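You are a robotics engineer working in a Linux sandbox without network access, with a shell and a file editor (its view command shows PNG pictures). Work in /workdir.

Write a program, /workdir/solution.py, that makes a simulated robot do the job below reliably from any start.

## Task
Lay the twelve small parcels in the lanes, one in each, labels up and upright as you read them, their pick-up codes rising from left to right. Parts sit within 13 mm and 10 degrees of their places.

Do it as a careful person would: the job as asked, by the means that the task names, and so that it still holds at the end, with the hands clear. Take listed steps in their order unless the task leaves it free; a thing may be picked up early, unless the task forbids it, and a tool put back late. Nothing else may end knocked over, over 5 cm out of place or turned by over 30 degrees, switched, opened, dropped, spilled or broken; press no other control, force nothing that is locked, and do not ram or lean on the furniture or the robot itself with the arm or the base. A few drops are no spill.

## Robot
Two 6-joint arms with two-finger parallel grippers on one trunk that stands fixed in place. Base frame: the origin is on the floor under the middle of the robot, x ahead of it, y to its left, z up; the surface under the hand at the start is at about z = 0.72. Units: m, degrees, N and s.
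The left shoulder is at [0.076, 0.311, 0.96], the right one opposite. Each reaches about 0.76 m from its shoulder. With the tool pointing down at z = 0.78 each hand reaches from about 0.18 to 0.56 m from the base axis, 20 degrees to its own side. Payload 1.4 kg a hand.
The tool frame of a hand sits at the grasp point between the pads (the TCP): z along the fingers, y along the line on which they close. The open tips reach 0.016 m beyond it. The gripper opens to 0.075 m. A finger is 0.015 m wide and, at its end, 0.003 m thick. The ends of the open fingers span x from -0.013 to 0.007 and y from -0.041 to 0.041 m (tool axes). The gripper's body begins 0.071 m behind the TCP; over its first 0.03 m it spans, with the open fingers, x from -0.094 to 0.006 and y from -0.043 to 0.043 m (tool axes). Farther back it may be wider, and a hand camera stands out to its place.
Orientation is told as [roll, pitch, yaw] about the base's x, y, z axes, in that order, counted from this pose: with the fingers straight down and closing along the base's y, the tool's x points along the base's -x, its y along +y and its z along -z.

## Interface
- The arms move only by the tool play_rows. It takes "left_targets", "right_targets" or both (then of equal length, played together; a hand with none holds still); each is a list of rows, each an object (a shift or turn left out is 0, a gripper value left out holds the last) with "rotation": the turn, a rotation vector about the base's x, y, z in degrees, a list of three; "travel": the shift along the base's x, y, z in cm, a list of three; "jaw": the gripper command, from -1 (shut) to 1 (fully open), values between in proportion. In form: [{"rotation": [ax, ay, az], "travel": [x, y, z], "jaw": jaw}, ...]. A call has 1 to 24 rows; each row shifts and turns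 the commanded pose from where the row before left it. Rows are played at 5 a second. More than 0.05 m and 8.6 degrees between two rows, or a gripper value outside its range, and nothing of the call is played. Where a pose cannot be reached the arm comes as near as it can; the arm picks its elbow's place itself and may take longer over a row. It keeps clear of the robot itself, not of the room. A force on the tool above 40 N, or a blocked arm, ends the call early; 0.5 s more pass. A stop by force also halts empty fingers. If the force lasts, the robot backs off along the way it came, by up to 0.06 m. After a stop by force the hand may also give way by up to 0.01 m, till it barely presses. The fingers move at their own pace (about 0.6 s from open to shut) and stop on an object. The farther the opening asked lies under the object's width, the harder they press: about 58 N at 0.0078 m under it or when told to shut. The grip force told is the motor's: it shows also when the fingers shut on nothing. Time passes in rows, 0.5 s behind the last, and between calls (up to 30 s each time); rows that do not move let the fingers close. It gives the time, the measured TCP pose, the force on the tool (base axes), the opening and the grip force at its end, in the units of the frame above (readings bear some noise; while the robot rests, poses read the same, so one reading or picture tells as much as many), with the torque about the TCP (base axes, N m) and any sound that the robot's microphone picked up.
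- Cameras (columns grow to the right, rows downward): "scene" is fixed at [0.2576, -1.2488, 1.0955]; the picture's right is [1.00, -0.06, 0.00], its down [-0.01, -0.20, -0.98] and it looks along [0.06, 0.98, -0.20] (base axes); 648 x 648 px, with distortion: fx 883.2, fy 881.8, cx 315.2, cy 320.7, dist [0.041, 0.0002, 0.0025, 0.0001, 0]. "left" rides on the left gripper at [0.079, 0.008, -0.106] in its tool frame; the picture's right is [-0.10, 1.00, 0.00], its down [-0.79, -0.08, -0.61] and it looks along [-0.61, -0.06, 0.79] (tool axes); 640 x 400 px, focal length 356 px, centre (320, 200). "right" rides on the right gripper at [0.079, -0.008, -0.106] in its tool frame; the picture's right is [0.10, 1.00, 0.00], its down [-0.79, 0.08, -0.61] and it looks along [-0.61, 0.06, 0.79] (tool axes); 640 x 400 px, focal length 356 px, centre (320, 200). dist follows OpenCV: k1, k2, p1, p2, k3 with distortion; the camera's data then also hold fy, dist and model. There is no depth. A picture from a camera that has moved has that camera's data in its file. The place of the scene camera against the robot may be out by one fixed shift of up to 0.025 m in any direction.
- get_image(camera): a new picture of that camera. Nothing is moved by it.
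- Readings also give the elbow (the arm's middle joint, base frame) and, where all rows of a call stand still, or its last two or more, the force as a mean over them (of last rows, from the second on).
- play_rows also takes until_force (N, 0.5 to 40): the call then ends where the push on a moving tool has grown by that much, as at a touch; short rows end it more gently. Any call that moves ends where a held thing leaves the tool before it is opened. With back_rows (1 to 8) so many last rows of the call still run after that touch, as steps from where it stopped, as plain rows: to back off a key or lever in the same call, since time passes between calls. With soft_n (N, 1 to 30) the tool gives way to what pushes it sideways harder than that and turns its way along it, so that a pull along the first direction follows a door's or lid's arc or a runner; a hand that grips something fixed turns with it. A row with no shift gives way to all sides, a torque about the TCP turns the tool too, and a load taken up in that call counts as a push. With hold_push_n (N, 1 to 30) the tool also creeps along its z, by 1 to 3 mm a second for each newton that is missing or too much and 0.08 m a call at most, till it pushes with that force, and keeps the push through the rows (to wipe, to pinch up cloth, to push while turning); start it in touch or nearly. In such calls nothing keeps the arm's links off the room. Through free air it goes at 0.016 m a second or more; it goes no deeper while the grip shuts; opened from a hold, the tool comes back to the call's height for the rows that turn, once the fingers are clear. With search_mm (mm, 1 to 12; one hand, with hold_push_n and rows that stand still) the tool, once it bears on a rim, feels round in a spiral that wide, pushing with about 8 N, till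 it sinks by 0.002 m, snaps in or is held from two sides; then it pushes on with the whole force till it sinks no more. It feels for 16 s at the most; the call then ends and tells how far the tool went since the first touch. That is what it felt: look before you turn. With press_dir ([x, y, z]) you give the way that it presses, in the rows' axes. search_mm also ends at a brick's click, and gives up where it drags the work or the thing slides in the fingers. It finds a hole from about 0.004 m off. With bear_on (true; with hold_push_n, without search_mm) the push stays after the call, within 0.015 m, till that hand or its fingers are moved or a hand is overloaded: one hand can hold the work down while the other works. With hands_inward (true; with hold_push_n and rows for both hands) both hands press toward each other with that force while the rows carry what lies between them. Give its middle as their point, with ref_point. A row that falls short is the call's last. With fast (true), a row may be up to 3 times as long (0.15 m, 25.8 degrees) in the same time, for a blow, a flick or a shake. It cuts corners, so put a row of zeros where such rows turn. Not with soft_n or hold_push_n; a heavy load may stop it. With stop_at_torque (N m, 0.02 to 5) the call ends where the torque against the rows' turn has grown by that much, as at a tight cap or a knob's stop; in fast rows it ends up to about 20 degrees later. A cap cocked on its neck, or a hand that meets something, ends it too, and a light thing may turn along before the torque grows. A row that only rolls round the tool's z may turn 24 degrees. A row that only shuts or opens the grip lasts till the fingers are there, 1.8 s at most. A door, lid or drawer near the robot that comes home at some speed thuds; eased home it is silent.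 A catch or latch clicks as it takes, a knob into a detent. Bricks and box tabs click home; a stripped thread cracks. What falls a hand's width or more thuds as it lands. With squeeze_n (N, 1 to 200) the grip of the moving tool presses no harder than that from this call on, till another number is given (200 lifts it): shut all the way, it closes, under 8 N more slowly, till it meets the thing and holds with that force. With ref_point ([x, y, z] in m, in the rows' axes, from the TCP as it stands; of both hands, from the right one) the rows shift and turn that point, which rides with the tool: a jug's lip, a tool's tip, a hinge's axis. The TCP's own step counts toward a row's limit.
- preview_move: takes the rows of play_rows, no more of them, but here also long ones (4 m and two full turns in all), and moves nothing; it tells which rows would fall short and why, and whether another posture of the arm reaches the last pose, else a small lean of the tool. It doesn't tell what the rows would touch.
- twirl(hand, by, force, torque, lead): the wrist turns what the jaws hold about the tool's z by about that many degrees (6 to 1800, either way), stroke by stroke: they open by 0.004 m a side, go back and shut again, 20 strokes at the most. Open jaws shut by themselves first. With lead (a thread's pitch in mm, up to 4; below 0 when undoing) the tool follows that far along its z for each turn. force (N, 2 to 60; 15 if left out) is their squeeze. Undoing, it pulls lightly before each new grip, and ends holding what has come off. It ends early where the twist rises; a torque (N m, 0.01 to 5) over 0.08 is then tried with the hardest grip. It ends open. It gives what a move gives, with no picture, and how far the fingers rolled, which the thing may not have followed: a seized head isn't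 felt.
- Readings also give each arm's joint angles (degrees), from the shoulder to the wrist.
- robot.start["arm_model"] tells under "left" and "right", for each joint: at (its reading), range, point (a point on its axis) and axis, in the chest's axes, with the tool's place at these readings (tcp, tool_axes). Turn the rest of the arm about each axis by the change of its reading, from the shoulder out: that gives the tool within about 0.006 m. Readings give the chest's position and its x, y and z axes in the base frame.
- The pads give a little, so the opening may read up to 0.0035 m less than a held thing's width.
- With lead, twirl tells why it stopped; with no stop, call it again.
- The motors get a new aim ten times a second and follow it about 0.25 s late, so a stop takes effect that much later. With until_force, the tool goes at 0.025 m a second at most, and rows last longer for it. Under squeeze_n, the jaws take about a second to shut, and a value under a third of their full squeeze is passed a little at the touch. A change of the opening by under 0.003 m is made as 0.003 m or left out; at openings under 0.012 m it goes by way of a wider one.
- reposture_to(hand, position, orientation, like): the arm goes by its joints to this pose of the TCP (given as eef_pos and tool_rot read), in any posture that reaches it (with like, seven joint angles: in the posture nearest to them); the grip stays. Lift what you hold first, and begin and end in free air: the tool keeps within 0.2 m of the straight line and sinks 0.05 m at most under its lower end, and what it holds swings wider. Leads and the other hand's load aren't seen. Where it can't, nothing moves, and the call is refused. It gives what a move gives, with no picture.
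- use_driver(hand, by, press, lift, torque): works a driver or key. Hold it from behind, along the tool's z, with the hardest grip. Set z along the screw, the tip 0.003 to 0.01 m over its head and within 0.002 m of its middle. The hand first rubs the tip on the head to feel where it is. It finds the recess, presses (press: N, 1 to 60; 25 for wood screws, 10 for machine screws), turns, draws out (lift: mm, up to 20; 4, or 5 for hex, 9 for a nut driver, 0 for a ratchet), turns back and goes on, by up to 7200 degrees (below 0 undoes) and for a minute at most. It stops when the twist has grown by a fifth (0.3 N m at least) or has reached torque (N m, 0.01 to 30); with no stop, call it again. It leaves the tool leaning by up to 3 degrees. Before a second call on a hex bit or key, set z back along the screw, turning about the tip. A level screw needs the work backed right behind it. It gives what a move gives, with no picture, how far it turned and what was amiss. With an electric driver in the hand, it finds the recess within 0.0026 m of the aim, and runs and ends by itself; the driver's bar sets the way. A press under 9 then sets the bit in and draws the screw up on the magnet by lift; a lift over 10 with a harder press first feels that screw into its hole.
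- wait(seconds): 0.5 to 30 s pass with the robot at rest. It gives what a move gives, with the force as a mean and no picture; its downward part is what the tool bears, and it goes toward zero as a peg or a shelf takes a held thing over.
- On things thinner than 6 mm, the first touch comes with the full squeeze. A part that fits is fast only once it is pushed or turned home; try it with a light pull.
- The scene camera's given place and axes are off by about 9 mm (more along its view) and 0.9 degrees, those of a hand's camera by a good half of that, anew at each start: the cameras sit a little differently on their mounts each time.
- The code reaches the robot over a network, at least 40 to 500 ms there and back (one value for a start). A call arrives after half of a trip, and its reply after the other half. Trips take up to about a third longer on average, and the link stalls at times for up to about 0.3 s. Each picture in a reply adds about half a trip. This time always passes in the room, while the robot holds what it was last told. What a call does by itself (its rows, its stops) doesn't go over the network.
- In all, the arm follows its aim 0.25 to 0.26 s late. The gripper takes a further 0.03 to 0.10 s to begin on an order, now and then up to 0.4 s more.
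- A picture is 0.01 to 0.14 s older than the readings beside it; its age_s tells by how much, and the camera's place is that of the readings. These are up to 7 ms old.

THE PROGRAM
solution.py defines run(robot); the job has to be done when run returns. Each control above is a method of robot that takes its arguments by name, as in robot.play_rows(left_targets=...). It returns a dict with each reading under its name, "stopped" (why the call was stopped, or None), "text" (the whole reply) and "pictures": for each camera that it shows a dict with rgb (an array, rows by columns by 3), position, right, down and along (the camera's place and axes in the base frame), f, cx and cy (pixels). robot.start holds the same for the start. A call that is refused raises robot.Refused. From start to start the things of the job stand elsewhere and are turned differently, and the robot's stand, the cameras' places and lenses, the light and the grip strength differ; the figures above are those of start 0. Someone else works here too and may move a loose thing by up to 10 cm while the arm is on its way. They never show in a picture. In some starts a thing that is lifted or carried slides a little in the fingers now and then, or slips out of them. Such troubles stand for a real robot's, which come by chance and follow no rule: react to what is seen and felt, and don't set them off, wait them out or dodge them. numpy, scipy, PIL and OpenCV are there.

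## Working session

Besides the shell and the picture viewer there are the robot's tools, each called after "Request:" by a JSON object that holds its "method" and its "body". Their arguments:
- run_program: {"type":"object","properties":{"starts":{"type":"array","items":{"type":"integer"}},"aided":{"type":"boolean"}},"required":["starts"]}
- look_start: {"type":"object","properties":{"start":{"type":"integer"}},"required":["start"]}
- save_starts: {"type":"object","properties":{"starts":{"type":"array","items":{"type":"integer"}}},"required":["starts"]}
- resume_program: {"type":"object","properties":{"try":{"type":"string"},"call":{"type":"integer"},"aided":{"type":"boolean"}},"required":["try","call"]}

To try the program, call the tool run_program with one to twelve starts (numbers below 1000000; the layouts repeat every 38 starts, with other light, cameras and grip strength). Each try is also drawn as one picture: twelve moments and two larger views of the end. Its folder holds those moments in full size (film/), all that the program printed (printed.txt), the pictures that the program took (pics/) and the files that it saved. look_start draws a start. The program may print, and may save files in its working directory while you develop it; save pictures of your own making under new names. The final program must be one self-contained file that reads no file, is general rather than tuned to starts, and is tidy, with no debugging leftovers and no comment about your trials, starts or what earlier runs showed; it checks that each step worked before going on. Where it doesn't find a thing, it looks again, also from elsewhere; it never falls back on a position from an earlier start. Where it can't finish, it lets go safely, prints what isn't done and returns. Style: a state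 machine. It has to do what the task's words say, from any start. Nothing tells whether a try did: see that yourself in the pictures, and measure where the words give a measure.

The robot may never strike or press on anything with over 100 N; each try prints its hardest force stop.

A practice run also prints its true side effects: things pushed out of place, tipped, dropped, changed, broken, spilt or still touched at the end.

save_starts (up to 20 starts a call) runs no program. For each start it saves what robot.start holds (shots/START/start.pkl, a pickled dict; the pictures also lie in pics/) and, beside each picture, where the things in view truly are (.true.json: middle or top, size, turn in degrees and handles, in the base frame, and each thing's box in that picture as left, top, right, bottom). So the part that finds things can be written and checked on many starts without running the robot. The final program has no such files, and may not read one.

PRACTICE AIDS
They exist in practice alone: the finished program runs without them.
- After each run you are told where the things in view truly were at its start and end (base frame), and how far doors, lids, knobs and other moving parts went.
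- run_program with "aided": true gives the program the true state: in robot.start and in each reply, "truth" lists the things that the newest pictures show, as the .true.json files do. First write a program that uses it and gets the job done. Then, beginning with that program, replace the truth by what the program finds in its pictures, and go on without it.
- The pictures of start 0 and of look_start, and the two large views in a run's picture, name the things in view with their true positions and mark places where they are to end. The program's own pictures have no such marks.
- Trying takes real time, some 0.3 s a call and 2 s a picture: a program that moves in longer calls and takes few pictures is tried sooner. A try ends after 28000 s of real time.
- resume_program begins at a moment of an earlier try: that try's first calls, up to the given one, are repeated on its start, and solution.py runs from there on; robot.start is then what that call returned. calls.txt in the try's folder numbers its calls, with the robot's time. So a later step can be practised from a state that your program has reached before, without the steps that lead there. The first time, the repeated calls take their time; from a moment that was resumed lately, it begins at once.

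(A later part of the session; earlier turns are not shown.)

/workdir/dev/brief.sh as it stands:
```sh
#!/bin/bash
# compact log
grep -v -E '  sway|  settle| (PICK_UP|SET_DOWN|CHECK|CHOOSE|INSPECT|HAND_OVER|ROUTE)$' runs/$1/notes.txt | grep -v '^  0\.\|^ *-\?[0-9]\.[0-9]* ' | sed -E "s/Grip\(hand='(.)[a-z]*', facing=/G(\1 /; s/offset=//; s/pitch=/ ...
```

Request:
{"method": "run_program", "body": {"starts": [0,1,2,3,4,5,6,7,9,10,11,12]}}

```text
start 0: the program ran to its end; ended at 2111 s after 1008 calls; force stops 0; side effects: none; picture: runs/016_start0/film.png
truly, at the start (base frame, m): 
truly, at the end (base frame, m): small parcel middle [0.57, 0.446, 0.749], turned -89.0 degrees; small parcel middle [0.566, 0.373, 0.75], turned -90.0 degrees; small parcel middle [0.568, 0.301, 0.746], turned -91.0 degrees; small parcel middle [0.565, 0.231, 0.753], turned -87.0 degrees; small parcel middle [0.569, 0.157, 0.747], turned -90.0 degrees; small parcel middle [0.567, 0.086, 0.75], turned -90.0 degrees; small parcel middle [0.567, 0.013, 0.747], turned -90.0 degrees; small parcel middle [0.564, -0.06, 0.753], turned -90.0 degrees; small parcel middle [0.567, -0.131, 0.751], turned -89.0 degrees; small parcel middle [0.568, -0.201, 0.746], turned -90.0 degrees; small parcel middle [0.565, -0.274, 0.749], turned -90.0 degrees; small parcel middle [0.565, -0.348, 0.751], turned -87.0 degrees; door lever middle [0.189, 0.872, 1.021], turned to -0.0 degrees (shut 0.0, open 40.0)
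truly, parts that move: door lever turns from 0 (shut) to 40 (open) degrees: -0 at the start, -0 to -0 on the way, -0 at the end
PICK_UP ended early: stopped in row 5 (right hand): the held thing left the tool; the commanded pose is now the measured one
PICK_UP ended early: stopped in row 6 (left hand): the held thing left the tool; the commanded pose is now the measured one
PICK_UP ended early: stopped in row 6 (left hand): the held thing left the tool; the commanded pose is now the measured one
PICK_UP ended early: stopped in row 5 (left hand): the held thing left the tool; the commanded pose is now the measured one
All parcels lie in their lanes.

start 1: the program ran to its end; ended at 4714 s after 2015 calls; force stops 0; side effects: none; picture: runs/016_start1/film.png
truly, at the start (base frame, m): 
truly, at the end (base frame, m): small parcel middle [0.517, 0.444, 0.749], turned -90.0 degrees; small parcel middle [0.515, 0.372, 0.75], turned -90.0 degrees; small parcel middle [0.517, 0.3, 0.746], turned -90.0 degrees; small parcel middle [0.515, 0.229, 0.753], turned -90.0 degrees; small parcel middle [0.497, 0.073, 0.754], turned 98.0 degrees; small parcel middle [0.516, 0.157, 0.75], turned -90.0 degrees; small parcel middle [0.356, 0.05, 0.735], turned -29.0 degrees; small parcel middle [0.375, -0.119, 0.741], turned -15.0 degrees; small parcel middle [0.517, -0.058, 0.751], turned -90.0 degrees; small parcel middle [0.518, -0.131, 0.746], turned -90.0 degrees; small parcel middle [0.516, -0.203, 0.749], turned -90.0 degrees; small parcel middle [0.516, -0.275, 0.751], turned -90.0 degrees
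SET_DOWN ended early: the left hand fell short
RECOVER ended early: the left hand fell short
RECOVER ended early: the left hand fell short
SET_DOWN ended early: the left hand fell short
RECOVER ended early: the left hand fell short
RECOVER ended early: the left hand fell short
RECOVER ended early: the left hand fell short
RECOVER ended early: the left hand fell short
Not in place: 7208, 7146, unread

start 2: the program ran to its end; ended at 2021 s after 911 calls; force stops 0; side effects: none; picture: runs/016_start2/film.png
truly, at the start (base frame, m): 
truly, at the end (base frame, m): small parcel middle [0.569, 0.395, 0.749], turned -90.0 degrees; small parcel middle [0.567, 0.323, 0.75], turned -90.0 degrees; small parcel middle [0.568, 0.25, 0.746], turned -90.0 degrees; small parcel middle [0.566, 0.178, 0.753], turned -89.0 degrees; small parcel middle [0.567, 0.107, 0.747], turned -90.0 degrees; small parcel middle [0.569, 0.035, 0.75], turned -91.0 degrees; small parcel middle [0.568, -0.039, 0.747], turned -90.0 degrees; small parcel middle [0.566, -0.108, 0.753], turned -90.0 degrees; small parcel middle [0.567, -0.181, 0.751], turned -90.0 degrees; small parcel middle [0.57, -0.255, 0.746], turned -91.0 degrees; small parcel middle [0.566, -0.324, 0.749], turned -90.0 degrees; small parcel middle [0.567, -0.398, 0.751], turned -91.0 degrees; door lever middle [0.189, 0.822, 1.021], turned to -0.0 degrees (shut 0.0, open 40.0)
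truly, parts that move: door lever turns from 0 (shut) to 40 (open) degrees: -0 at the start, -0 to -0 on the way, -0 at the end
All parcels lie in their lanes.

start 3: the program ran to its end; ended at 2128 s after 847 calls; force stops 0; side effects: none; picture: runs/016_start3/film.png
truly, at the start (base frame, m): 
truly, at the end (base frame, m): small parcel middle [0.568, 0.444, 0.749], turned -90.0 degrees; small parcel middle [0.566, 0.372, 0.75], turned -90.0 degrees; small parcel middle [0.569, 0.302, 0.746], turned -90.0 degrees; small parcel middle [0.566, 0.229, 0.753], turned -90.0 degrees; small parcel middle [0.568, 0.156, 0.747], turned -90.0 degrees; small parcel middle [0.565, 0.083, 0.75], turned -89.0 degrees; small parcel middle [0.566, 0.012, 0.747], turned -90.0 degrees; small parcel middle [0.566, -0.058, 0.753], turned -90.0 degrees; small parcel middle [0.565, -0.131, 0.751], turned -91.0 degrees; small parcel middle [0.566, -0.203, 0.746], turned -89.0 degrees; small parcel middle [0.565, -0.275, 0.749], turned -91.0 degrees; small parcel middle [0.566, -0.346, 0.751], turned -89.0 degrees; door lever middle [0.189, 0.872, 1.021], turned to -0.0 degrees (shut 0.0, open 40.0)
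truly, parts that move: door lever turns from 0 (shut) to 40 (open) degrees: -0 at the start, -0 to -0 on the way, -0 at the end
SET_DOWN ended early: stopped in row 10 (left hand): the held thing left the tool; the commanded pose is now the measured one
All parcels lie in their lanes.

start 4: the program ran to its end; ended at 4094 s after 2041 calls; force stops 1, the hardest at 43 N; side effects: none; picture: runs/016_start4/film.png
truly, at the start (base frame, m): 
truly, at the end (base frame, m): small parcel middle [0.466, 0.202, 0.746], turned -91.0 degrees; small parcel middle [0.465, 0.129, 0.753], turned -91.0 degrees; small parcel middle [0.464, 0.054, 0.747], turned -90.0 degrees; small parcel middle [0.467, -0.014, 0.75], turned -91.0 degrees; small parcel middle [0.467, -0.086, 0.747], turned -90.0 degrees; small parcel middle [0.464, -0.159, 0.753], turned -90.0 degrees; small parcel middle [0.464, -0.231, 0.751], turned -91.0 degrees; small parcel middle [0.464, -0.303, 0.746], turned -90.0 degrees; small parcel middle [0.464, -0.374, 0.749], turned -90.0 degrees; small parcel middle [0.466, -0.446, 0.751], turned -89.0 degrees; door lever middle [0.089, 0.772, 1.021], turned to -0.0 degrees (shut 0.0, open 40.0)
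truly, parts that move: door lever turns from 0 (shut) to 40 (open) degrees: -0 at the start, -0 to -0 on the way, -0 at the end
PICK_UP ended early: stopped in row 7 (left hand): the held thing left the tool; the commanded pose is now the measured one
PICK_UP ended early: stopped in row 5 (left hand): the held thing left the tool; the commanded pose is now the measured one
PICK_UP ended early: stopped in row 6 (left hand): the held thing left the tool; the commanded pose is now the measured one
SET_DOWN ended early: stopped in row 5 (right hand): the held thing left the tool; the commanded pose is now the measured one
All parcels lie in their lanes.

start 5: the simulator could not run this start; take another

start 6: the simulator could not run this start; take another

start 7: the program ran to its end; ended at 6549 s after 2870 calls; force stops 0; side effects: small on the floor; picture: runs/016_start7/film.png
truly, at the start (base frame, m): small parcel middle [0.356, -0.138, 0.737], turned 67.0 degrees; small parcel middle [0.57, -0.13, 0.75], turned -90.0 degrees; small parcel middle [0.403, 0.142, 0.734], turned -87.0 degrees; small parcel middle [0.365, -0.351, 0.741], turned 57.0 degrees; small parcel middle [0.358, 0.233, 0.735], turned 101.0 degrees; small parcel middle [0.387, 0.439, 0.738], turned 51.0 degrees; small parcel middle [0.57, 0.372, 0.747], turned -92.0 degrees; small parcel middle [0.394, -0.028, 0.741], turned 89.0 degrees; small parcel middle [0.391, 0.324, 0.739], turned 92.0 degrees; small parcel middle [0.57, 0.086, 0.746], turned -90.0 degrees; small parcel middle [0.388, -0.238, 0.737], turned 96.0 degrees; small parcel middle [0.37, 0.059, 0.739], turned -99.0 degrees
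truly, at the end (base frame, m): small parcel middle [0.568, 0.445, 0.749], turned -89.0 degrees; small parcel middle [0.568, 0.373, 0.75], turned -90.0 degrees; small parcel middle [0.566, 0.3, 0.753], turned -90.0 degrees; small parcel middle [0.569, 0.228, 0.747], turned -90.0 degrees; small parcel middle [0.387, 0.439, 0.738], turned 52.0 degrees; small parcel middle [0.444, 0.13, 0.741], turned 107.0 degrees; small parcel middle [0.567, 0.085, 0.753], turned -90.0 degrees; small parcel middle [0.568, 0.011, 0.751], turned -89.0 degrees; small parcel middle [0.569, -0.061, 0.746], turned -90.0 degrees; small parcel middle [0.388, -0.24, 0.737], turned 95.0 degrees; small parcel middle [0.565, -0.345, 0.751], turned -93.0 degrees
RECOVER ended early: the right hand fell short
Not in place: 7340, 7120, 7415, unread
1 of the parcels were not found.

start 9: the program ran to its end; ended at 1357 s after 633 calls; force stops 0; side effects: none; picture: runs/016_start9/film.png
truly, at the start (base frame, m): small parcel middle [0.424, -0.192, 0.737], turned -96.0 degrees; small parcel middle [0.62, -0.18, 0.75], turned -90.0 degrees; small parcel middle [0.471, 0.074, 0.734], turned -68.0 degrees; small parcel middle [0.415, -0.446, 0.741], turned -149.0 degrees; small parcel middle [0.407, 0.184, 0.735], turned 78.0 degrees; small parcel middle [0.432, 0.437, 0.738], turned 5.0 degrees; small parcel middle [0.62, 0.324, 0.747], turned -90.0 degrees; small parcel middle [0.422, -0.116, 0.741], turned 88.0 degrees; small parcel middle [0.444, 0.273, 0.739], turned -90.0 degrees; small parcel middle [0.62, 0.036, 0.746], turned -90.0 degrees; small parcel middle [0.402, -0.301, 0.737], turned 91.0 degrees; small parcel middle [0.403, -0.042, 0.739], turned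 -86.0 degrees; door lever middle [0.239, 0.822, 1.021], turned to -0.0 degrees (shut 0.0, open 40.0)
truly, at the end (base frame, m): small parcel middle [0.616, 0.393, 0.749], turned -90.0 degrees; small parcel middle [0.616, 0.322, 0.75], turned -90.0 degrees; small parcel middle [0.618, 0.251, 0.746], turned -90.0 degrees; small parcel middle [0.618, 0.179, 0.753], turned -89.0 degrees; small parcel middle [0.619, 0.107, 0.747], turned -90.0 degrees; small parcel middle [0.62, 0.035, 0.75], turned -90.0 degrees; small parcel middle [0.616, -0.037, 0.747], turned -89.0 degrees; small parcel middle [0.615, -0.108, 0.753], turned -91.0 degrees; small parcel middle [0.617, -0.181, 0.751], turned -90.0 degrees; small parcel middle [0.616, -0.252, 0.746], turned -90.0 degrees; small parcel middle [0.616, -0.323, 0.749], turned -90.0 degrees; small parcel middle [0.616, -0.397, 0.751], turned -90.0 degrees; door lever middle [0.239, 0.822, 1.021], turned to -0.0 degrees (shut 0.0, open 40.0)
truly, parts that move: door lever turns from 0 (shut) to 40 (open) degrees: -0 at the start, -0 to -0 on the way, -0 at the end
All parcels lie in their lanes.

start 10: the program ran to its end; ended at 2291 s after 1085 calls; force stops 0; side effects: none; picture: runs/016_start10/film.png
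truly, at the start (base frame, m): 
truly, at the end (base frame, m): small parcel middle [0.467, 0.422, 0.75], turned -90.0 degrees; small parcel middle [0.468, 0.351, 0.746], turned -90.0 degrees; small parcel middle [0.324, 0.155, 0.741], turned -81.0 degrees; small parcel middle [0.468, 0.206, 0.747], turned -90.0 degrees; small parcel middle [0.468, 0.136, 0.75], turned -90.0 degrees; small parcel middle [0.467, 0.062, 0.747], turned -90.0 degrees; small parcel middle [0.467, -0.009, 0.753], turned -90.0 degrees; small parcel middle [0.466, -0.08, 0.751], turned -91.0 degrees; small parcel middle [0.469, -0.153, 0.746], turned -90.0 degrees; small parcel middle [0.465, -0.225, 0.749], turned -91.0 degrees; small parcel middle [0.465, -0.296, 0.751], turned -91.0 degrees
HAND_OVER ended early: the right hand fell short
Not in place: 7053

start 11: the program ran to its end; ended at 1554 s after 708 calls; force stops 0; side effects: none; picture: runs/016_start11/film.png
truly, at the start (base frame, m): 
truly, at the end (base frame, m): small parcel middle [0.618, 0.394, 0.749], turned -90.0 degrees; small parcel middle [0.615, 0.322, 0.75], turned -90.0 degrees; small parcel middle [0.617, 0.251, 0.746], turned -90.0 degrees; small parcel middle [0.617, 0.177, 0.753], turned -90.0 degrees; small parcel middle [0.616, 0.108, 0.747], turned -90.0 degrees; small parcel middle [0.619, 0.032, 0.75], turned -91.0 degrees; small parcel middle [0.619, -0.034, 0.747], turned -90.0 degrees; small parcel middle [0.617, -0.108, 0.753], turned -90.0 degrees; small parcel middle [0.619, -0.18, 0.751], turned -90.0 degrees; small parcel middle [0.623, -0.253, 0.746], turned -91.0 degrees; small parcel middle [0.617, -0.325, 0.749], turned -90.0 degrees; small parcel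 middle [0.618, -0.396, 0.751], turned -90.0 degrees; door lever middle [0.239, 0.822, 1.021], turned to -0.0 degrees (shut 0.0, open 40.0)
truly, parts that move: door lever turns from 0 (shut) to 40 (open) degrees: -0 at the start, -0 to -0 on the way, -0 at the end
All parcels lie in their lanes.

start 12: the simulator could not run this start; take another
```

```bash
cd /workdir; ls runs | grep 016; df -h /workdir | tail -1; du -sh runs; free -m; cat > dev/events.sh <<'EOF'
#!/bin/bash
bash dev/brief.sh $1 | grep -v '^ 7[0-9][0-9][0-9]c\? n=.* tilt 0 ' | grep -v -E ' calibration| (label|held|shut|down) \[| unlabelled |^ ! ' | cut -c1-130
EOF
bash dev/events.sh 016_start1 | head -220
```

```text
016_start0
016_start1
016_start10
016_start11
016_start12
016_start2
016_start3
016_start4
016_start5
016_start6
016_start7
016_start9
/dev/vda        252G  8.9G   73G  11% /
7.3G	runs
               total        used        free      shared  buff/cache   available
Mem:            3984         386        3469          13         375        3598
Swap:              0           0           0
 0 0 0.0 ORIENT
 3 4 2.1 SURVEY
 57 247 101.0 parcels 12 
 ?c n=0 [-204.8 196.5 15.2] yaw 158.8 tilt 180 [113.3 51.4 30.3]
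 ?c n=0 [-199.2 -99.9 21.6] yaw 169.5 tilt 180 [117.4 47.7 43.3]
 57 249 101.0 move None [-0.205 0.197 0.015] 159 G(l 180, 0.025, 0) False
 59 256 112.2 box [ 96.4 100. ] [-0.4 0.6 -0. 0. 0. -0.2]
 66 278 131.2 read [((0.92), 7102, ([ 35.4, 0.8, -0.9, 1.1, -0.6, -179.7]))]
 66 278 131.2 grasp [ 5. 3.1 1.4 0.8 -0.4 1.7] -0.025
 69 287 138.7 taken [ 0.8 0.9 -1.9 -0.2 0.4 0.2] 0.0516 0.0516
 72 299 147.4 onward 2.9297 [-0.004 -0.036 0.012] 0.0
 79 316 160.3 move None [-0.199 -0.1 0.022] 169 G(l 180, 0.025, 0) False
 82 326 172.1 box [87.1 99.3] [ 1. -0.4 -0. 0. 0. -1.3]
 90 348 192.1 read [((0.92), 7208, ([ 35.5, 1.5, -0.2, -0.3, -0.4, -179.5]))]
 90 348 192.1 grasp [ 1.9 -1.1 1.5 0.2 -0. 0.8] -0.025
 93 357 199.6 taken [ 0.2 -0.1 -0.2 -0.2 0.5 0.5] 0.0499 0.0499
 96 368 208.7 onward 0.6683 [-0.004 -0.108 0.012] 0.0
 103 389 221.6 move 7415 [-0.213 -0.003 0.019] 162 G(r 0, 0.0, -10) (([-0.004, -0.396, 0.012]), 0)
 112 409 245.2 MISCHIEF 7415 [-112.3 -150.1 138.7] 0.0
 112 409 245.2 RECOVER
 113 412 248.6 SURVEY
 162 1539 341.3 parcels 12 
 ? n=0 [-206.6 -70.6 19.3] yaw 18.5 tilt 180 [113.7 52.5 38.6]
 162 1541 341.3 move None [-0.207 -0.071 0.019] 18 G(l 0, 0.025, 0) False
 164 1546 345.7 box [98.7 66.6] [-3.2 1.5 -0. 0. -0. 0.1]
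 171 1572 367.6 read [((0.9), 7415, ([-19.2, -0.3, 1.8, -0.6, 1.2, -0.6]))]
 171 1572 367.6 grasp [ 4.8 -2.9 3.4 -1. 1.3 2.1] -0.0295
 176 1586 379.5 taken [ 1. 0.9 -0.7 0. 0. -0.3] 0.0535 0.0533
 180 1599 389.8 onward 0.7373 [-0.004 -0.396 0.012] 0.0
 183 1610 399.6 MISCHIEF 7415 [-182.3 -368.9 123.6] 67.8494
 183 1610 399.6 RECOVER
 184 1612 403.0 SURVEY
 233 1758 508.9 parcels 12 
 ? n=0 [-151.2 -384.3 27.9] yaw 160.1 tilt 180 [114. 35.2 55.8]
 233 1760 508.9 move None [-0.151 -0.384 0.028] 160 G(r 180, 0.025, 0) False
 235 1768 522.4 box [40. 0.] [ 0. 0.7 -0. 0. 0. -3.7]
 237 1771 525.5 box [64.9 5.2] [-1.7 2.1 -0. -0. 0. -3.8]
 237 1771 525.5 SURVEY
 286 1942 631.0 parcels 12 
 ? n=0 [-147. -386.7 28.1] yaw 162.5 tilt 180 [115.8 36.6 56.1]
 286 1946 631.0 move None [-0.147 -0.387 0.028] 162 G(r 180, 0.025, 22) False
 288 1954 641.7 box [30. 0.] [ 0. 1.1 -0. 0. 0. -1.4]
 290 1958 645.3 box [54.9 73.7] [-5.9 2.3 0. 0. 0. -1.1]
 298 1981 665.1 read []
 298 1981 665.1 grasp [-7. -2.2 1.1 -0.7 -1. -0. ] -0.0336
 301 1989 673.2 taken [-2.1 0.8 -2.9 0.2 0.4 0.3] 0.0528 0.0367
 304 2000 681.3 onward 1.9246 [-0.145 -0.048 0. ] 75.0
 309 2017 695.8 SURVEY
 360 2174 802.5 parcels 12 
 ? n=0 [-141.1 -36.5 16.6] yaw 73.5 tilt 180 [114.7 54.1 33.3]
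 360 2175 802.5 move None [-0.141 -0.037 0.017] 73 G(r 0, 0.025, -10) False
 362 2188 813.6 box [89.3 66. ] [-4. -2.9 -0. 0. 0. -4.7]
 362 2190 813.6 move None [-0.145 -0.039 0.017] 78 G(r 0, 0.025, 0) False
 364 2194 818.6 box [93.4 83.3] [ 0.6 0.7 -0. 0. -0. 4.9]
 364 2196 818.6 move None [-0.144 -0.039 0.017] 73 G(r 0, 0.025, -10) False
 366 2199 823.7 box [77. 66.6] [-0.3 0.3 -0. 0. 0. -0.3]
 375 2229 849.0 read [((0.9), 7415, ([ 29.2, 2.6, 1.5, -2.7, -3. , 179.6]))]
 375 2229 849.0 grasp [ 3.3 -5.6 0.4 1. -0.2 1. ] -0.0271
 378 2236 857.8 taken [ 1.4 -0.3 -0.4 0.1 0. 0.1] 0.054 0.0528
 381 2246 867.0 onward 1.8779 [-0.145 -0.048 0. ] 75.0
 383 2255 874.5 MISCHIEF 7415 [-49.3 210.1 118.4] -0.0
 383 2255 874.5 RECOVER
 384 2262 878.7 SURVEY
 433 2464 983.9 parcels 12 
 ? n=0 [-149.8 263.6 18.3] yaw 21.0 tilt 180 [118. 54.2 36.6]
 433 2473 983.9 move None [-0.15 0.264 0.018] 21 G(l 0, -0.025, 0) (([-0.165, 0.216, 0. ]), 0)
 435 2781 1016.0 box [24.5 91.8] [ 1.5 0.1 -0. 0. -0. 1.6]
 437 2811 1078.6 box [70.3 82.2] [ 0.5 0.4 -0. 0. -0. 0.5]
 449 2844 1101.5 box [54.8 86.8] [-0.5 -0.5 -0. 0. 0. -0.8]
 449 2846 1101.5 move None [-0.166 0.216 0.018] 1 G(l 0, 0.025, 0) False
 451 2852 1106.8 box [80.4 0. ] [-0. 0.4 0. 0. -0. 0.2]
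 453 2856 1109.8 box [63.3 49.4] [ 1.3 1.7 -0. 0. -0. 0.6]
 461 2891 1132.8 read [((0.86), 7415, ([ 28.4, -0.7, -1. , 2.7, 2.1, -179.1]))]
 461 2891 1132.8 grasp [ 5. 7.6 -0.1 1.8 -0.8 -0.9] -0.0254
 465 2905 1142.6 taken [ 0.7 -0.2 -0.6 0.1 -0.2 -0.3] 0.054 0.0528
 468 2920 1151.8 onward 1.886 [-0.185 -0.072 0. ] 150.0
 475 2949 1166.9 move 7415 [-0.186 -0.075 0.019] 150 G(r 0, 0.0, -10) (([-0.004, -0.396, 0.012]), 0)
 486 2994 1197.5 MISCHIEF 7415 [ -4.7 -9.3 152.5] 83.6702
 486 2994 1197.5 RECOVER
 487 2999 1202.6 SURVEY
 536 3179 1303.7 parcels 12 
 7170 n=1 [-206.3 434.7 39. ] yaw -135.5 tilt 2 [124. 56. 46.]
 536 3184 1303.7 move 7170 [-0.206 0.435 0.039] -135 G(l 180, 0.0, 0) (([-0.145, -0.048, 0. ]), 90)
 538 3202 1322.3 label False
 540 3214 1325.5 move 7102 [-0.002 -0.038 0.027] 0 G(l 0, 0.0, -26) (([-0.004, 0.108, 0.012]), 0)
 556 3267 1363.4 move 7146 [-0. 0.326 0.027] 0 G(l 0, 0.0, -26) (([-0.004, -0.036, 0.012]), 0)
 570 3311 1392.9 move 7304 [-0.001 0.034 0.026] -1 G(r 0, 0.0, -42) (([-0.004, -0.324, 0.012]), 0)
 580 3344 1419.8 held False 0.0509
 586 3364 1430.5 move 7340 [-0.204 -0.304 0.016] 172 G(r 180, 0.0, 0) (([-0.145, -0.312, 0. ]), 105)
 601 3416 1465.8 move 7340 [-0.145 -0.312 0.016] 105 G(r 0, 0.0, -10) (([-0.004, -0.396, 0.012]), 0)
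 619 3471 1505.8 move 7053 [-0.19 -0.427 0.02 ] -18 G(r 0, 0.0, 0) (([-0.165, -0.096, 0. ]), 0)
 632 3506 1534.8 move 7053 [-0.165 -0.096 0.02 ] 0 G(l 0, 0.0, -10) (([-0.004, 0.18 , 0.012]), 0)
 645 3536 1569.0 RECOVER
 645 3537 1569.0 onward 1.7209 [-0.165 -0.096 0. ] 0.0
 646 3542 1574.2 STOP the left hand fell short
 646 3542 1574.2 RECOVER
 646 3544 1574.2 onward 1.721 [-0.145 -0.048 0. ] -105.0
 653 3559 1590.9 SURVEY
 704 3713 1700.8 parcels 11 
 ?c n=0 [-23.6 16.1 31.1] yaw 2.3 tilt 180 [111.2 48.5 38.1]
 755 3891 1825.4 parcels 11 
 ?c n=0 [-23.3 16.1 31. ] yaw 2.5 tilt 180 [111. 48.8 38. ]
 804 4079 1951.5 parcels 11 
 ?c n=0 [-23.2 16.2 31. ] yaw 2.5 tilt 180 [111.1 48.8 38. ]
 804 4081 1951.5 move None [-0.023 0.016 0.031] 3 G(l 0, 0.025, -18) False
 806 4097 1978.0 box [72.6 96.7] [ 1.2 -1.3 -0. 0. 0. -0.5]
 810 4103 1986.9 RECOVER
 811 4105 1989.5 STOP the left hand fell short
 811 4105 1989.5 RECOVER
 813 4110 1995.8 SURVEY
 862 4250 2102.0 parcels 11 
 ?c n=0 [-23.3 17.1 30.8] yaw 4.3 tilt 180 [111.5 49.2 37.6]
 911 4414 2214.9 parcels 12 
 ?c n=0 [-23.5 17.1 30.9] yaw 4.2 tilt 180 [111.3 49. 37.8]
 ? n=0 [-147.2 155.1 18.8] yaw 89.9 tilt 180 [115. 52.2 37.7]
 911 4416 2214.9 move None [-0.147 0.155 0.019] 90 G(l 0, 0.025, -10) False
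 913 4426 2230.0 box [42.8 75.7] [ 2.3 1.7 -0. 0. -0. 4.9]
 915 4429 2233.0 box [26.3 87.8] [ 1.3 1.3 -0. 0. -0. 3.1]
 915 4429 2233.0 SURVEY
 966 4586 2343.4 parcels 11 
 ?c n=0 [-23.5 17.2 30.9] yaw 4.3 tilt 180 [111.4 48.8 37.8]
1015 4747 2454.9 parcels 11 
 ?c n=0 [-23.8 17.3 31. ] yaw 4.2 tilt 180 [111.2 48.5 38.1]
1064 4944 2572.0 parcels 11 
 ?c n=0 [-23.7 17.2 31. ] yaw 4.3 tilt 180 [111.2 48.7 37.9]
1064 4945 2572.0 move None [-0.024 0.017 0.031] 4 G(l 0, 0.025, -18) False
1066 4967 2597.2 box [73.6 96. ] [ 0.7 -1.2 -0. 0. -0. 0. ]
1069 4975 2604.6 RECOVER
1070 4978 2607.2 STOP the left hand fell short
1070 4978 2607.2 RECOVER
1072 4984 2613.7 SURVEY
1123 5153 2718.9 parcels 11 
 ?c n=0 [-24.3 14.9 31. ] yaw 4.8 tilt 180 [111.4 48.8 38. ]
1172 5343 2830.8 parcels 11 
 ?c n=0 [-24. 15. 30.9] yaw 4.9 tilt 180 [111.4 48.9 37.9]
1223 5555 2948.9 parcels 11 
 ?c n=0 [-24. 14.9 30.9] yaw 4.9 tilt 180 [111.2 48.9 37.9]
1223 5556 2948.9 move 7053 [-0.145 -0.048 0.02 ] -105 G(l 0, 0.0, -26) (([-0.004, 0.18 , 0.012]), 0)
1238 5614 2997.0 move 7021 [ 0.001 -0.178 0.029] 0 G(r 0, 0.0, -10) (([-0.165, -0.024, 0. ]), 15)
1254 5657 3031.4 move 7208 [-0.004 -0.107 0.032] 0 G(r 0, 0.0, -10) (([-0.004, -0.18 , 0.012]), 0)
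1268 5690 3058.4 move 7021 [-0.165 -0.021 0.017] 15 G(l 0, 0.0, -10) (([-0.004, 0.324, 0.012]), 0)
1283 5727 3093.1 move 7280 [-0.201 0.327 0.019] -4 G(l 0, 0.0, 0) (([-0.165, -0.048, 0. ]), 60)
1297 5756 3125.4 move 7280 [-0.164 -0.048 0.018] 59 G(r 0, 0.0, -10) (([-0.004, -0.252, 0.012]), 0)
1312 5787 3159.6 move 7035 [-0.201 0.087 0.014] -178 G(l 180, 0.0, 0) (([-0.165, 0.12 , 0. ]), 60)
1326 5816 3194.8 RECOVER
1326 5818 3194.8 onward 1.7114 [-0.225 0.192 0. ] 60.0
1327 5821 3198.6 STOP the left hand fell short
1327 5821 3198.6 RECOVER
1327 5822 3198.6 onward 1.7148 [-0.145 0.288 0. ] 90.0
1329 5827 3202.1 held False 0.0547
1335 5838 3214.4 SURVEY
1391 5978 3332.1 parcels 12 
 ?c n=0 [-23.7 15.1 30.7] yaw 4.7 tilt 180 [111.8 49.4 37.4]
 ? n=0 [-141.9 194.7 19.2] yaw 169.9 tilt 180 [115.5 51.7 38.5]
1391 5981 3332.1 move None [-0.142 0.195 0.019] 170 G(l 180, 0.025, -10) False
1393 5991 3344.9 box [55. 0.] [-0. -0.2 -0. 0. 0. -0.1]
1395 5996 3348.2 box [74.9 93.4] [-0.9 -1.4 -0. 0. -0. 0.2]
1403 6021 3372.0 read [((0.9), 7415, ([ 22.8, 0.1, -0.6, -2. , -1.7, 179.9]))]
1403 6021 3372.0 grasp [ 4.5 1.3 0.6 -0.6 0.8 1.8] -0.0253
1406 6028 3380.8 taken [ 0.5 0.3 -1.1 0. -0.3 0.1] 0.0535 0.0533
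1409 6038 3389.8 onward 1.8579 [-0.145 -0.312 0. ] 105.0
1417 6060 3407.8 move 7208 [-0.003 -0.179 0.032] 0 G(r 0, 0.0, -10) (([-0.004, -0.108, 0.012]), 0)
1430 6088 3435.1 move 7035 [-0.144 0.292 0.014] 90 G(l 0, 0.0, -10) (([-0.004, 0.252, 0.012]), 0)
1444 6118 3468.4 move 7280 [-0.005 -0.252 0.03 ] 0 G(r 0, 0.0, -10) (([-0.004, -0.18 , 0.012]), 0)
1458 6146 3497.5 move 7304 [-0.001 -0.325 0.026] 0 G(r 0, 0.0, -18) (([-0.004, -0.252, 0.012]), 0)
1472 6174 3523.9 move 7340 [-0.005 -0.395 0.028] 0 G(r 0, 0.0, -10) (([-0.004, -0.324, 0.012]), 0)
1486 6204 3551.3 move 7415 [-0.146 -0.312 0.019] 106 G(r 0, 0.0, -10) (([-0.004, -0.396, 0.012]), 0)
1500 6241 3583.4 move 7120 [-0.201 0.459 0.018] -135 G(l 180, 0.0, 0) (([-0.145, 0.36 , 0. ]), 90)
1518 6281 3622.4 move 7120 [-0.145 0.36 0.018] 90 G(l 0, 0.0, -10) (([-0.004, 0.108, 0.012]), 0)
1532 6318 3654.7 move 7012 [-0.17 -0.195 0.016] -167 G(r 180, 0.0, 0) (([-0.145, -0.096, 0. ]), -90)
1546 6350 3688.2 move 7012 [-0.146 -0.096 0.016] -90 G(l 0, 0.0, -10) (([-0.004, 0.396, 0.012]), 0)
1560 6389 3721.5 move None [-0.024 0.015 0.031] 5 G(l 0, 0.025, -18) False
1562 6400 3730.8 box [72.9 96.9] [ 0.2 -1.8 -0. 0. 0. -1.5]
1565 6408 3737.5 RECOVER
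1566 6412 3740.0 STOP the left hand fell short
1566 6412 3740.0 RECOVER
1568 6420 3747.1 SURVEY
1617 6586 3850.1 parcels 12 
 ?c n=0 [-22.9 16. 31.1] yaw 5.6 tilt 180 [111.2 49. 38.2]
1617 6591 3850.1 move None [-0.023 0.016 0.031] 6 G(l 0, 0.025, -18) False
1619 6605 3864.0 box [74.5 95.3] [ 0.5 -1.1 -0. 0. 0. -0.7]
1624 6618 3874.1 RECOVER
1625 6622 3876.6 STOP the left hand fell short
1625 6622 3876.6 RECOVER
1627 6630 3882.9 SURVEY
1676 6802 3985.3 parcels 12 
 ?c n=0 [-23.4 15.9 31.4] yaw 5.5 tilt 180 [110.7 48.2 38.8]
1676 6807 3985.3 move None [-0.023 0.016 0.031] 5 G(l 0, 0.025, -18) False
1678 6821 3998.2 box [71.2 95.9] [-0. -0.5 -0. 0. 0. -1.2]
1681 6830 4005.0 RECOVER
1682 6834 4007.6 STOP the left hand fell short
1682 6834 4007.6 RECOVER
1684 6841 4013.8 SURVEY
1735 7012 4119.2 parcels 12 
 ?c n=0 [-22.3 16.4 30.9] yaw 5.6 tilt 180 [111.2 49.2 37.9]
1735 7016 4119.2 move None [-0.022 0.016 0.031] 6 G(l 0, 0.025, -18) False
1737 7027 4130.9 box [79.9 95. ] [ 0.9 -1.7 -0. 0. -0. 0.1]
1741 7037 4139.3 RECOVER
1742 7041 4141.9 STOP the left hand fell short
1742 7041 4141.9 RECOVER
1744 7047 4148.2 SURVEY
1793 7219 4250.8 parcels 12 
 ?c n=0 [-21.8 16.8 31. ] yaw 7.7 tilt 180 [110.7 49. 37.9]
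1793 7222 4250.8 move 7340 [-0.004 -0.324 0.028] 0 G(r 0, 0.0, -10) (([-0.145, -0.288, 0. ]), 75)
1806 7267 4282.1 move 7415 [-0.005 -0.396 0.03 ] 1 G(r 0, 0.0, -10) (([-0.004, -0.324, 0.012]), 0)
1820 7306 4308.8 move 7780 [-0.007 -0.183 0.032] 1 G(r 0, 0.0, -10) (([-0.004, -0.396, 0.012]), 0)
1834 7346 4335.5 move 7304 [-0.003 -0.253 0.026] 0 G(r 0, 0.0, -10) (([-0.004, -0.18 , 0.012]), 0)
1850 7391 4365.1 move 7340 [-0.146 -0.289 0.016] 75 G(r 0, 0.0, -10) (([-0.004, -0.252, 0.012]), 0)
1865 7439 4397.1 move 7146 [-0.004 -0.039 0.026] 0 G(r 0, 0.0, -18) (([-0.165, 0. , 0. ]), 60)
1884 7493 4435.2 SURVEY
1933 7659 4539.8 parcels 12 
 ?c n=0 [-23.6 23.4 34.3] yaw 8.0 tilt 180 [112.7 51.9 28.7]
1933 7661 4539.8 move 7208 [-0.004 -0.107 0.032] 0 G(r 0, 0.0, -10) (([-0.145, -0.168, 0. ]), 75)
1949 7718 4577.8 move 7280 [ 0.003 -0.396 0.03 ] -2 G(r 0, 0.0, -18) (([-0.004, -0.108, 0.012]), 0)
1964 7758 4608.0 SURVEY
2015 7941 4714.1 parcels 12 
 ?c n=0 [-22. 21.9 30.6] yaw 9.4 tilt 180 [111.2 47.9 37.2]
```

```bash
cd /workdir && for r in 5 6 12; do echo == $r; ls runs/016_start$r; tail -3 runs/016_start$r/notes.txt | cut -c1-200; done; bash dev/events.sh 016_start10 | grep -v -E ' (grasp|taken|onward) ' | head -120
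```

```text
== 5
notes.txt
pics
printed.txt
solution.py
states.pkl
views.pkl
 167  510  318.1   sway [0.1 0.1 0.2] 88.3869
 169  519  320.7   sway [-0.  -0.1 -0.1] 85.1494
 170  608  320.7   sway [0.1 0.2 0.2] 81.7897
== 6
notes.txt
pics
printed.txt
solution.py
states.pkl
views.pkl
 460 2451  924.0 unlabelled False [(array([-123.2, -133.6,   19.3]), array([115.8,  51.9,  38.6]), array([54.1,  6.7])), (array([-130.6, -110.6,   26.7]), array([114.8,  39.8,  53.3]), array([79.4, 28
 460 2497  924.0 unlabelled True [(array([ -78.9, -123.6,   14.9]), array([121.8,  47.7,  29.7]), array([24.9, 31.4])), (array([ -89.6, -144.9,   30.2]), array([117.5,  21.4,  60.3]), array([34.5, 37.
 460 2500  924.0 unlabelled True [(array([ -54.9, -132.8,   42. ]), array([117.8,  45.8,  44. ]), array([28.5, 14.5])), (array([ -54.2, -135. ,   44.4]), array([118.6,  35.7,  48.8]), array([33.5, 20.
== 12
notes.txt
pics
printed.txt
solution.py
states.pkl
views.pkl
 167  508  265.5   sway [-0.4 -0.2  0. ] 72.7163
 168  534  269.2 unlabelled True [(array([-214.4,  -82.2,   21.6]), array([117.7,  47.9,  43.1]), array([93. , 91.5])), (array([-214.5,  -82.4,   22. ]), array([117.7,  47.3,  43.9]), array([93.2, 91.
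 168  543  269.2 unlabelled False [(array([ -49. , -464. ,   17.9]), array([115.9,  52.1,  35.9]), array([7.8, 6.8])), (array([ -49.1, -456.2,   26.1]), array([115.9,  35.5,  52.2]), array([ 8.4, 10.7
 0 0 0.0 ORIENT
 3 4 2.2 SURVEY
 59 244 99.1 parcels 12 
 ?c n=0 [-218.8 176.4 15.1] yaw 0.9 tilt 180 [113.7 52.3 30.2]
 ?c n=0 [-197.5 -100.3 21.1] yaw 156.8 tilt 180 [117.5 49.2 42.3]
 59 249 99.1 move None [-0.198 -0.1 0.021] 157 G(r 180, 0.025, 0) False
 61 257 112.2 box [ 95.1 100. ] [ 0.6 1.4 -0. 0. -0. 0.1]
 69 277 131.5 read [((0.92), 7208, ([ 41.8, -2.3, 0.9, 0.4, 0.2, 179.7]))]
 82 311 159.3 move None [-0.219 0.176 0.015] 1 G(l 0, 0.025, 12) False
 84 317 164.7 box [ 98.1 100. ] [-1.3 -1.3 -0. 0. 0. -0.2]
 91 337 182.0 STOP the right hand fell short
 91 337 182.0 RECOVER
 98 358 198.1 box [100. 99.9] [-0.8 -0.3 -0. 0. -0. 0.1]
 98 359 198.1 move None [-0.166 -0.095 0.015] -30 G(l 0, 0.025, 0) False
 100 364 202.4 box [99.8 99.9] [-0.9 0.3 0. -0. 0. -0. ]
 108 387 222.0 read [((0.92), 7102, ([-33.2, 2. , 5.6, 0.3, 0.5, -0.7]))]
 122 427 251.5 move 7208 [-0.004 -0.034 0.033] 0 G(l 0, 0.0, -10) (([-0.004, -0.108, 0.012]), 0)
 136 463 279.7 move 7102 [-0.165 -0.095 0.015] 44 G(l 0, 0.0, -10) (([-0.004, 0.108, 0.012]), 0)
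 149 493 305.1 move 7012 [-0.193 -0.215 0.016] -155 G(l 0, 0.0, -18) (([-0.004, 0.396, 0.012]), 0)
 166 531 339.4 move 7146 [-0. 0.325 0.027] 0 G(l 0, 0.0, -10) (([-0.004, -0.036, 0.012]), 0)
 176 549 360.3 MISCHIEF 7146 [ -3.4 66. 130.1] -81.9568
 176 549 360.3 RECOVER
 177 552 365.4 SURVEY
 223 1642 457.5 parcels 12 
 7146 n=3 [ 12.9 -11.3 42.9] yaw 91.1 tilt 23 [124. 52. 29.7]
 223 1644 457.5 move 7146 [ 0.013 -0.011 0.043] 91 G(r 0, 0.0, -18) (([-0.004, -0.036, 0.012]), 0)
 242 1702 518.5 move 7021 [ 0.001 -0.179 0.029] 0 G(l 0, 0.0, -26) (([-0.004, 0.324, 0.012]), 0)
 251 1732 549.5 MISCHIEF 7021 [ -4.1 303.9 127.1] -0.0
 251 1732 549.5 RECOVER
 252 1735 552.7 SURVEY
 296 1824 613.8 parcels 12 
 296 1826 613.8 move 7021 [-0.001 0.301 0.037] -60 G(l 0, 0.0, -10) (([-0.004, 0.324, 0.012]), 0)
 310 1876 658.8 move 7304 [-0. 0.036 0.026] 0 G(l 0, 0.0, -42) (([-0.004, -0.252, 0.012]), 0)
 318 1898 678.4 held False 0.0504
 323 1919 688.4 move 7120 [-0.191 0.393 0.018] 138 G(l 0, 0.0, -10) (([-0.004, 0.036, 0.012]), 0)
 337 1971 728.0 move 7340 [-0.194 -0.319 0.016] -178 G(r 180, 0.0, 12) (([-0.165, -0.288, 0. ]), 135)
 352 2012 764.1 move 7340 [-0.166 -0.289 0.016] 135 G(r 0, 0.0, -10) (([-0.004, -0.324, 0.012]), 0)
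 369 2060 802.7 move 7280 [-0.207 0.284 0.019] -1 G(l 0, 0.0, 22) (([-0.185, -0.144, 0. ]), 45)
 383 2108 834.1 move 7280 [-0.185 -0.145 0.018] 45 G(r 0, 0.0, -10) (([-0.004, -0.18 , 0.012]), 0)
 397 2152 865.4 move 7053 [-0.199 -0.428 0.02 ] -146 G(r 180, 0.0, 12) (([-0.145, -0.264, 0. ]), -90)
 410 2190 894.3 move 7053 [-0.146 -0.265 0.02 ] -90 G(l 0, 0.0, -18) (([-0.004, 0.18 , 0.012]), 0)
 413 2202 906.0 label False
 415 2208 908.7 label False
 415 2208 908.7 SURVEY
 459 2320 975.6 parcels 12 
 459 2326 975.6 move 7053 [-0.194 -0.28 0.02 ] -91 G(l 0, 0.0, -18) (([-0.004, 0.18 , 0.012]), 0)
 467 2373 1026.3 MISCHIEF 7053 [-102.8 74.9 138.1] -0.0
 467 2373 1026.3 RECOVER
 468 2375 1029.4 SURVEY
 517 2859 1135.5 parcels 12 
 7175 n=1 [-139.6 48.3 25.1] yaw -11.2 tilt 7 [124. 56. 43.5]
 517 2862 1135.5 move 7175 [-0.14 0.048 0.025] -11 G(l 0, 0.025, -10) (([-0.145, -0.144, 0. ]), -90)
 519 2872 1144.2 label False
 521 2877 1147.2 label False
 521 2877 1147.2 SURVEY
 570 3078 1250.3 parcels 12 
 ? n=0 [-143.7 51.2 18.3] yaw 2.8 tilt 180 [115.7 55.2 36.5]
 570 3082 1250.3 move None [-0.144 0.051 0.018] 3 G(l 0, 0.025, -10) False
 572 3095 1262.2 box [0. 0.] [ 0. -4.5 -0. 0. 0. -1.2]
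 574 3100 1266.5 box [9.9 0. ] [ 0. -3.1 -0. 0. -0. 0.5]
 574 3100 1266.5 SURVEY
 623 3312 1369.3 parcels 12 
 ? n=0 [-143.9 51.6 19.4] yaw 1.6 tilt 180 [115.7 55.6 38.8]
 623 3313 1369.3 move 7102 [-0.003 0.107 0.027] 0 G(l 0, 0.0, -10) (([-0.004, 0.18 , 0.012]), 0)
 632 3345 1394.3 MISCHIEF 7102 [-104.2 209.7 120.1] -50.6506
 632 3345 1394.3 RECOVER
 633 3349 1398.0 SURVEY
 683 3478 1464.8 parcels 12 
 7102c n=4 [-97.7 206.5 29.4] yaw 66.5 tilt 17 [113.7 52.5 30.5]
 7175 n=1 [-139.2 48.3 24.9] yaw -11.4 tilt 7 [124. 56. 43.5]
 683 3481 1464.8 move 7102 [-0.098 0.206 0.029] 67 G(l 0, 0.0, -10) (([-0.004, 0.18 , 0.012]), 0)
 697 3530 1509.6 move 7120 [0.002 0.033 0.029] 2 G(l 0, 0.0, -10) (([-0.004, 0.108, 0.012]), 0)
 711 3557 1536.0 move 7146 [-0.004 -0.036 0.027] 0 G(l 0, 0.0, -10) (([-0.004, 0.036, 0.012]), 0)
 727 3584 1565.0 move 7415 [-0.201 0.004 0.019] -13 G(r 180, 0.025, -34) (([-0.185, -0.072, 0. ]), -45)
 743 3616 1601.6 move 7415 [-0.184 -0.073 0.019] -45 G(r 0, 0.0, -10) (([-0.004, -0.396, 0.012]), 0)
 759 3652 1636.3 move 7175 [-0.139 0.048 0.025] -11 G(l 0, 0.0, -10) (([-0.145, -0.024, 0. ]), -90)
 762 3660 1647.2 label False
 764 3664 1650.4 label False
 764 3664 1650.4 SURVEY
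 813 3800 1757.4 parcels 12 
 ? n=0 [-143. 56.6 18.9] yaw -6.4 tilt 180 [115.3 55.4 37.8]
 813 3803 1757.4 move None [-0.143 0.057 0.019] -6 G(l 0, 0.025, 0) (([-0.145, -0.024, 0. ]), -105)
 815 3812 1768.1 box [9.9 0. ] [-0.2 -5.2 -0. 0. 0. -3. ]
 817 3816 1771.0 box [10. 98.2] [ 2.6 -2.9 0. 0. -0. 3.6]
 817 3816 1771.0 SURVEY
 866 3969 1873.4 parcels 12 
 ? n=0 [-139.6 56.3 19.6] yaw -7.3 tilt 180 [115.4 55.4 39.1]
 866 3972 1873.4 move None [-0.14 0.056 0.02 ] -7 G(l 0, 0.025, -18) (([-0.145, -0.024, 0. ]), -105)
 868 3981 1884.4 box [9.9 0. ] [ 1. -7.5 0. 0. -0. 3.5]
 870 3985 1887.9 box [ 9.8 49.8] [ 3.2 -3. -0. 0. -0. 2.1]
 870 3985 1887.9 SURVEY
 914 4068 1950.4 parcels 12 
 7175 n=2 [-139.4 48.5 24.8] yaw -11.3 tilt 7 [124. 56. 43.5]
 914 4071 1950.4 move 7175 [-0.139 0.048 0.025] -11 G(r 0, 0.0, -10) (([-0.165, -0.024, 0. ]), 60)
 918 4087 1974.0 label False
 920 4090 1977.1 label False
 920 4090 1977.1 SURVEY
 969 4223 2082.6 parcels 12 
 7053 n=1 [-138. 35. 24.6] yaw -12.6 tilt 18 [124. 56. 36.6]
 969 4226 2082.6 move 7146 [-0.002 0.034 0.027] 0 G(l 0, 0.0, -10) (([-0.004, -0.036, 0.012]), 0)
 983 4255 2114.2 move 7120 [-0.003 0.107 0.03 ] 0 G(l 0, 0.0, -10) (([-0.004, 0.036, 0.012]), 0)
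 997 4284 2139.4 move 7102 [-0.005 0.178 0.028] 0 G(l 0, 0.0, -10) (([-0.004, 0.108, 0.012]), 0)
1012 4315 2166.0 move 7035 [-0.193 0.112 0.013] -175 G(l 180, 0.0, 12) (([-0.145, 0.168, 0. ]), 90)
1026 4348 2196.0 move 7035 [-0.143 0.167 0.014] 89 G(l 0, 0.0, -10) (([-0.004, 0.252, 0.012]), 0)
1041 4379 2229.1 SURVEY
1085 4462 2290.4 parcels 12 
```

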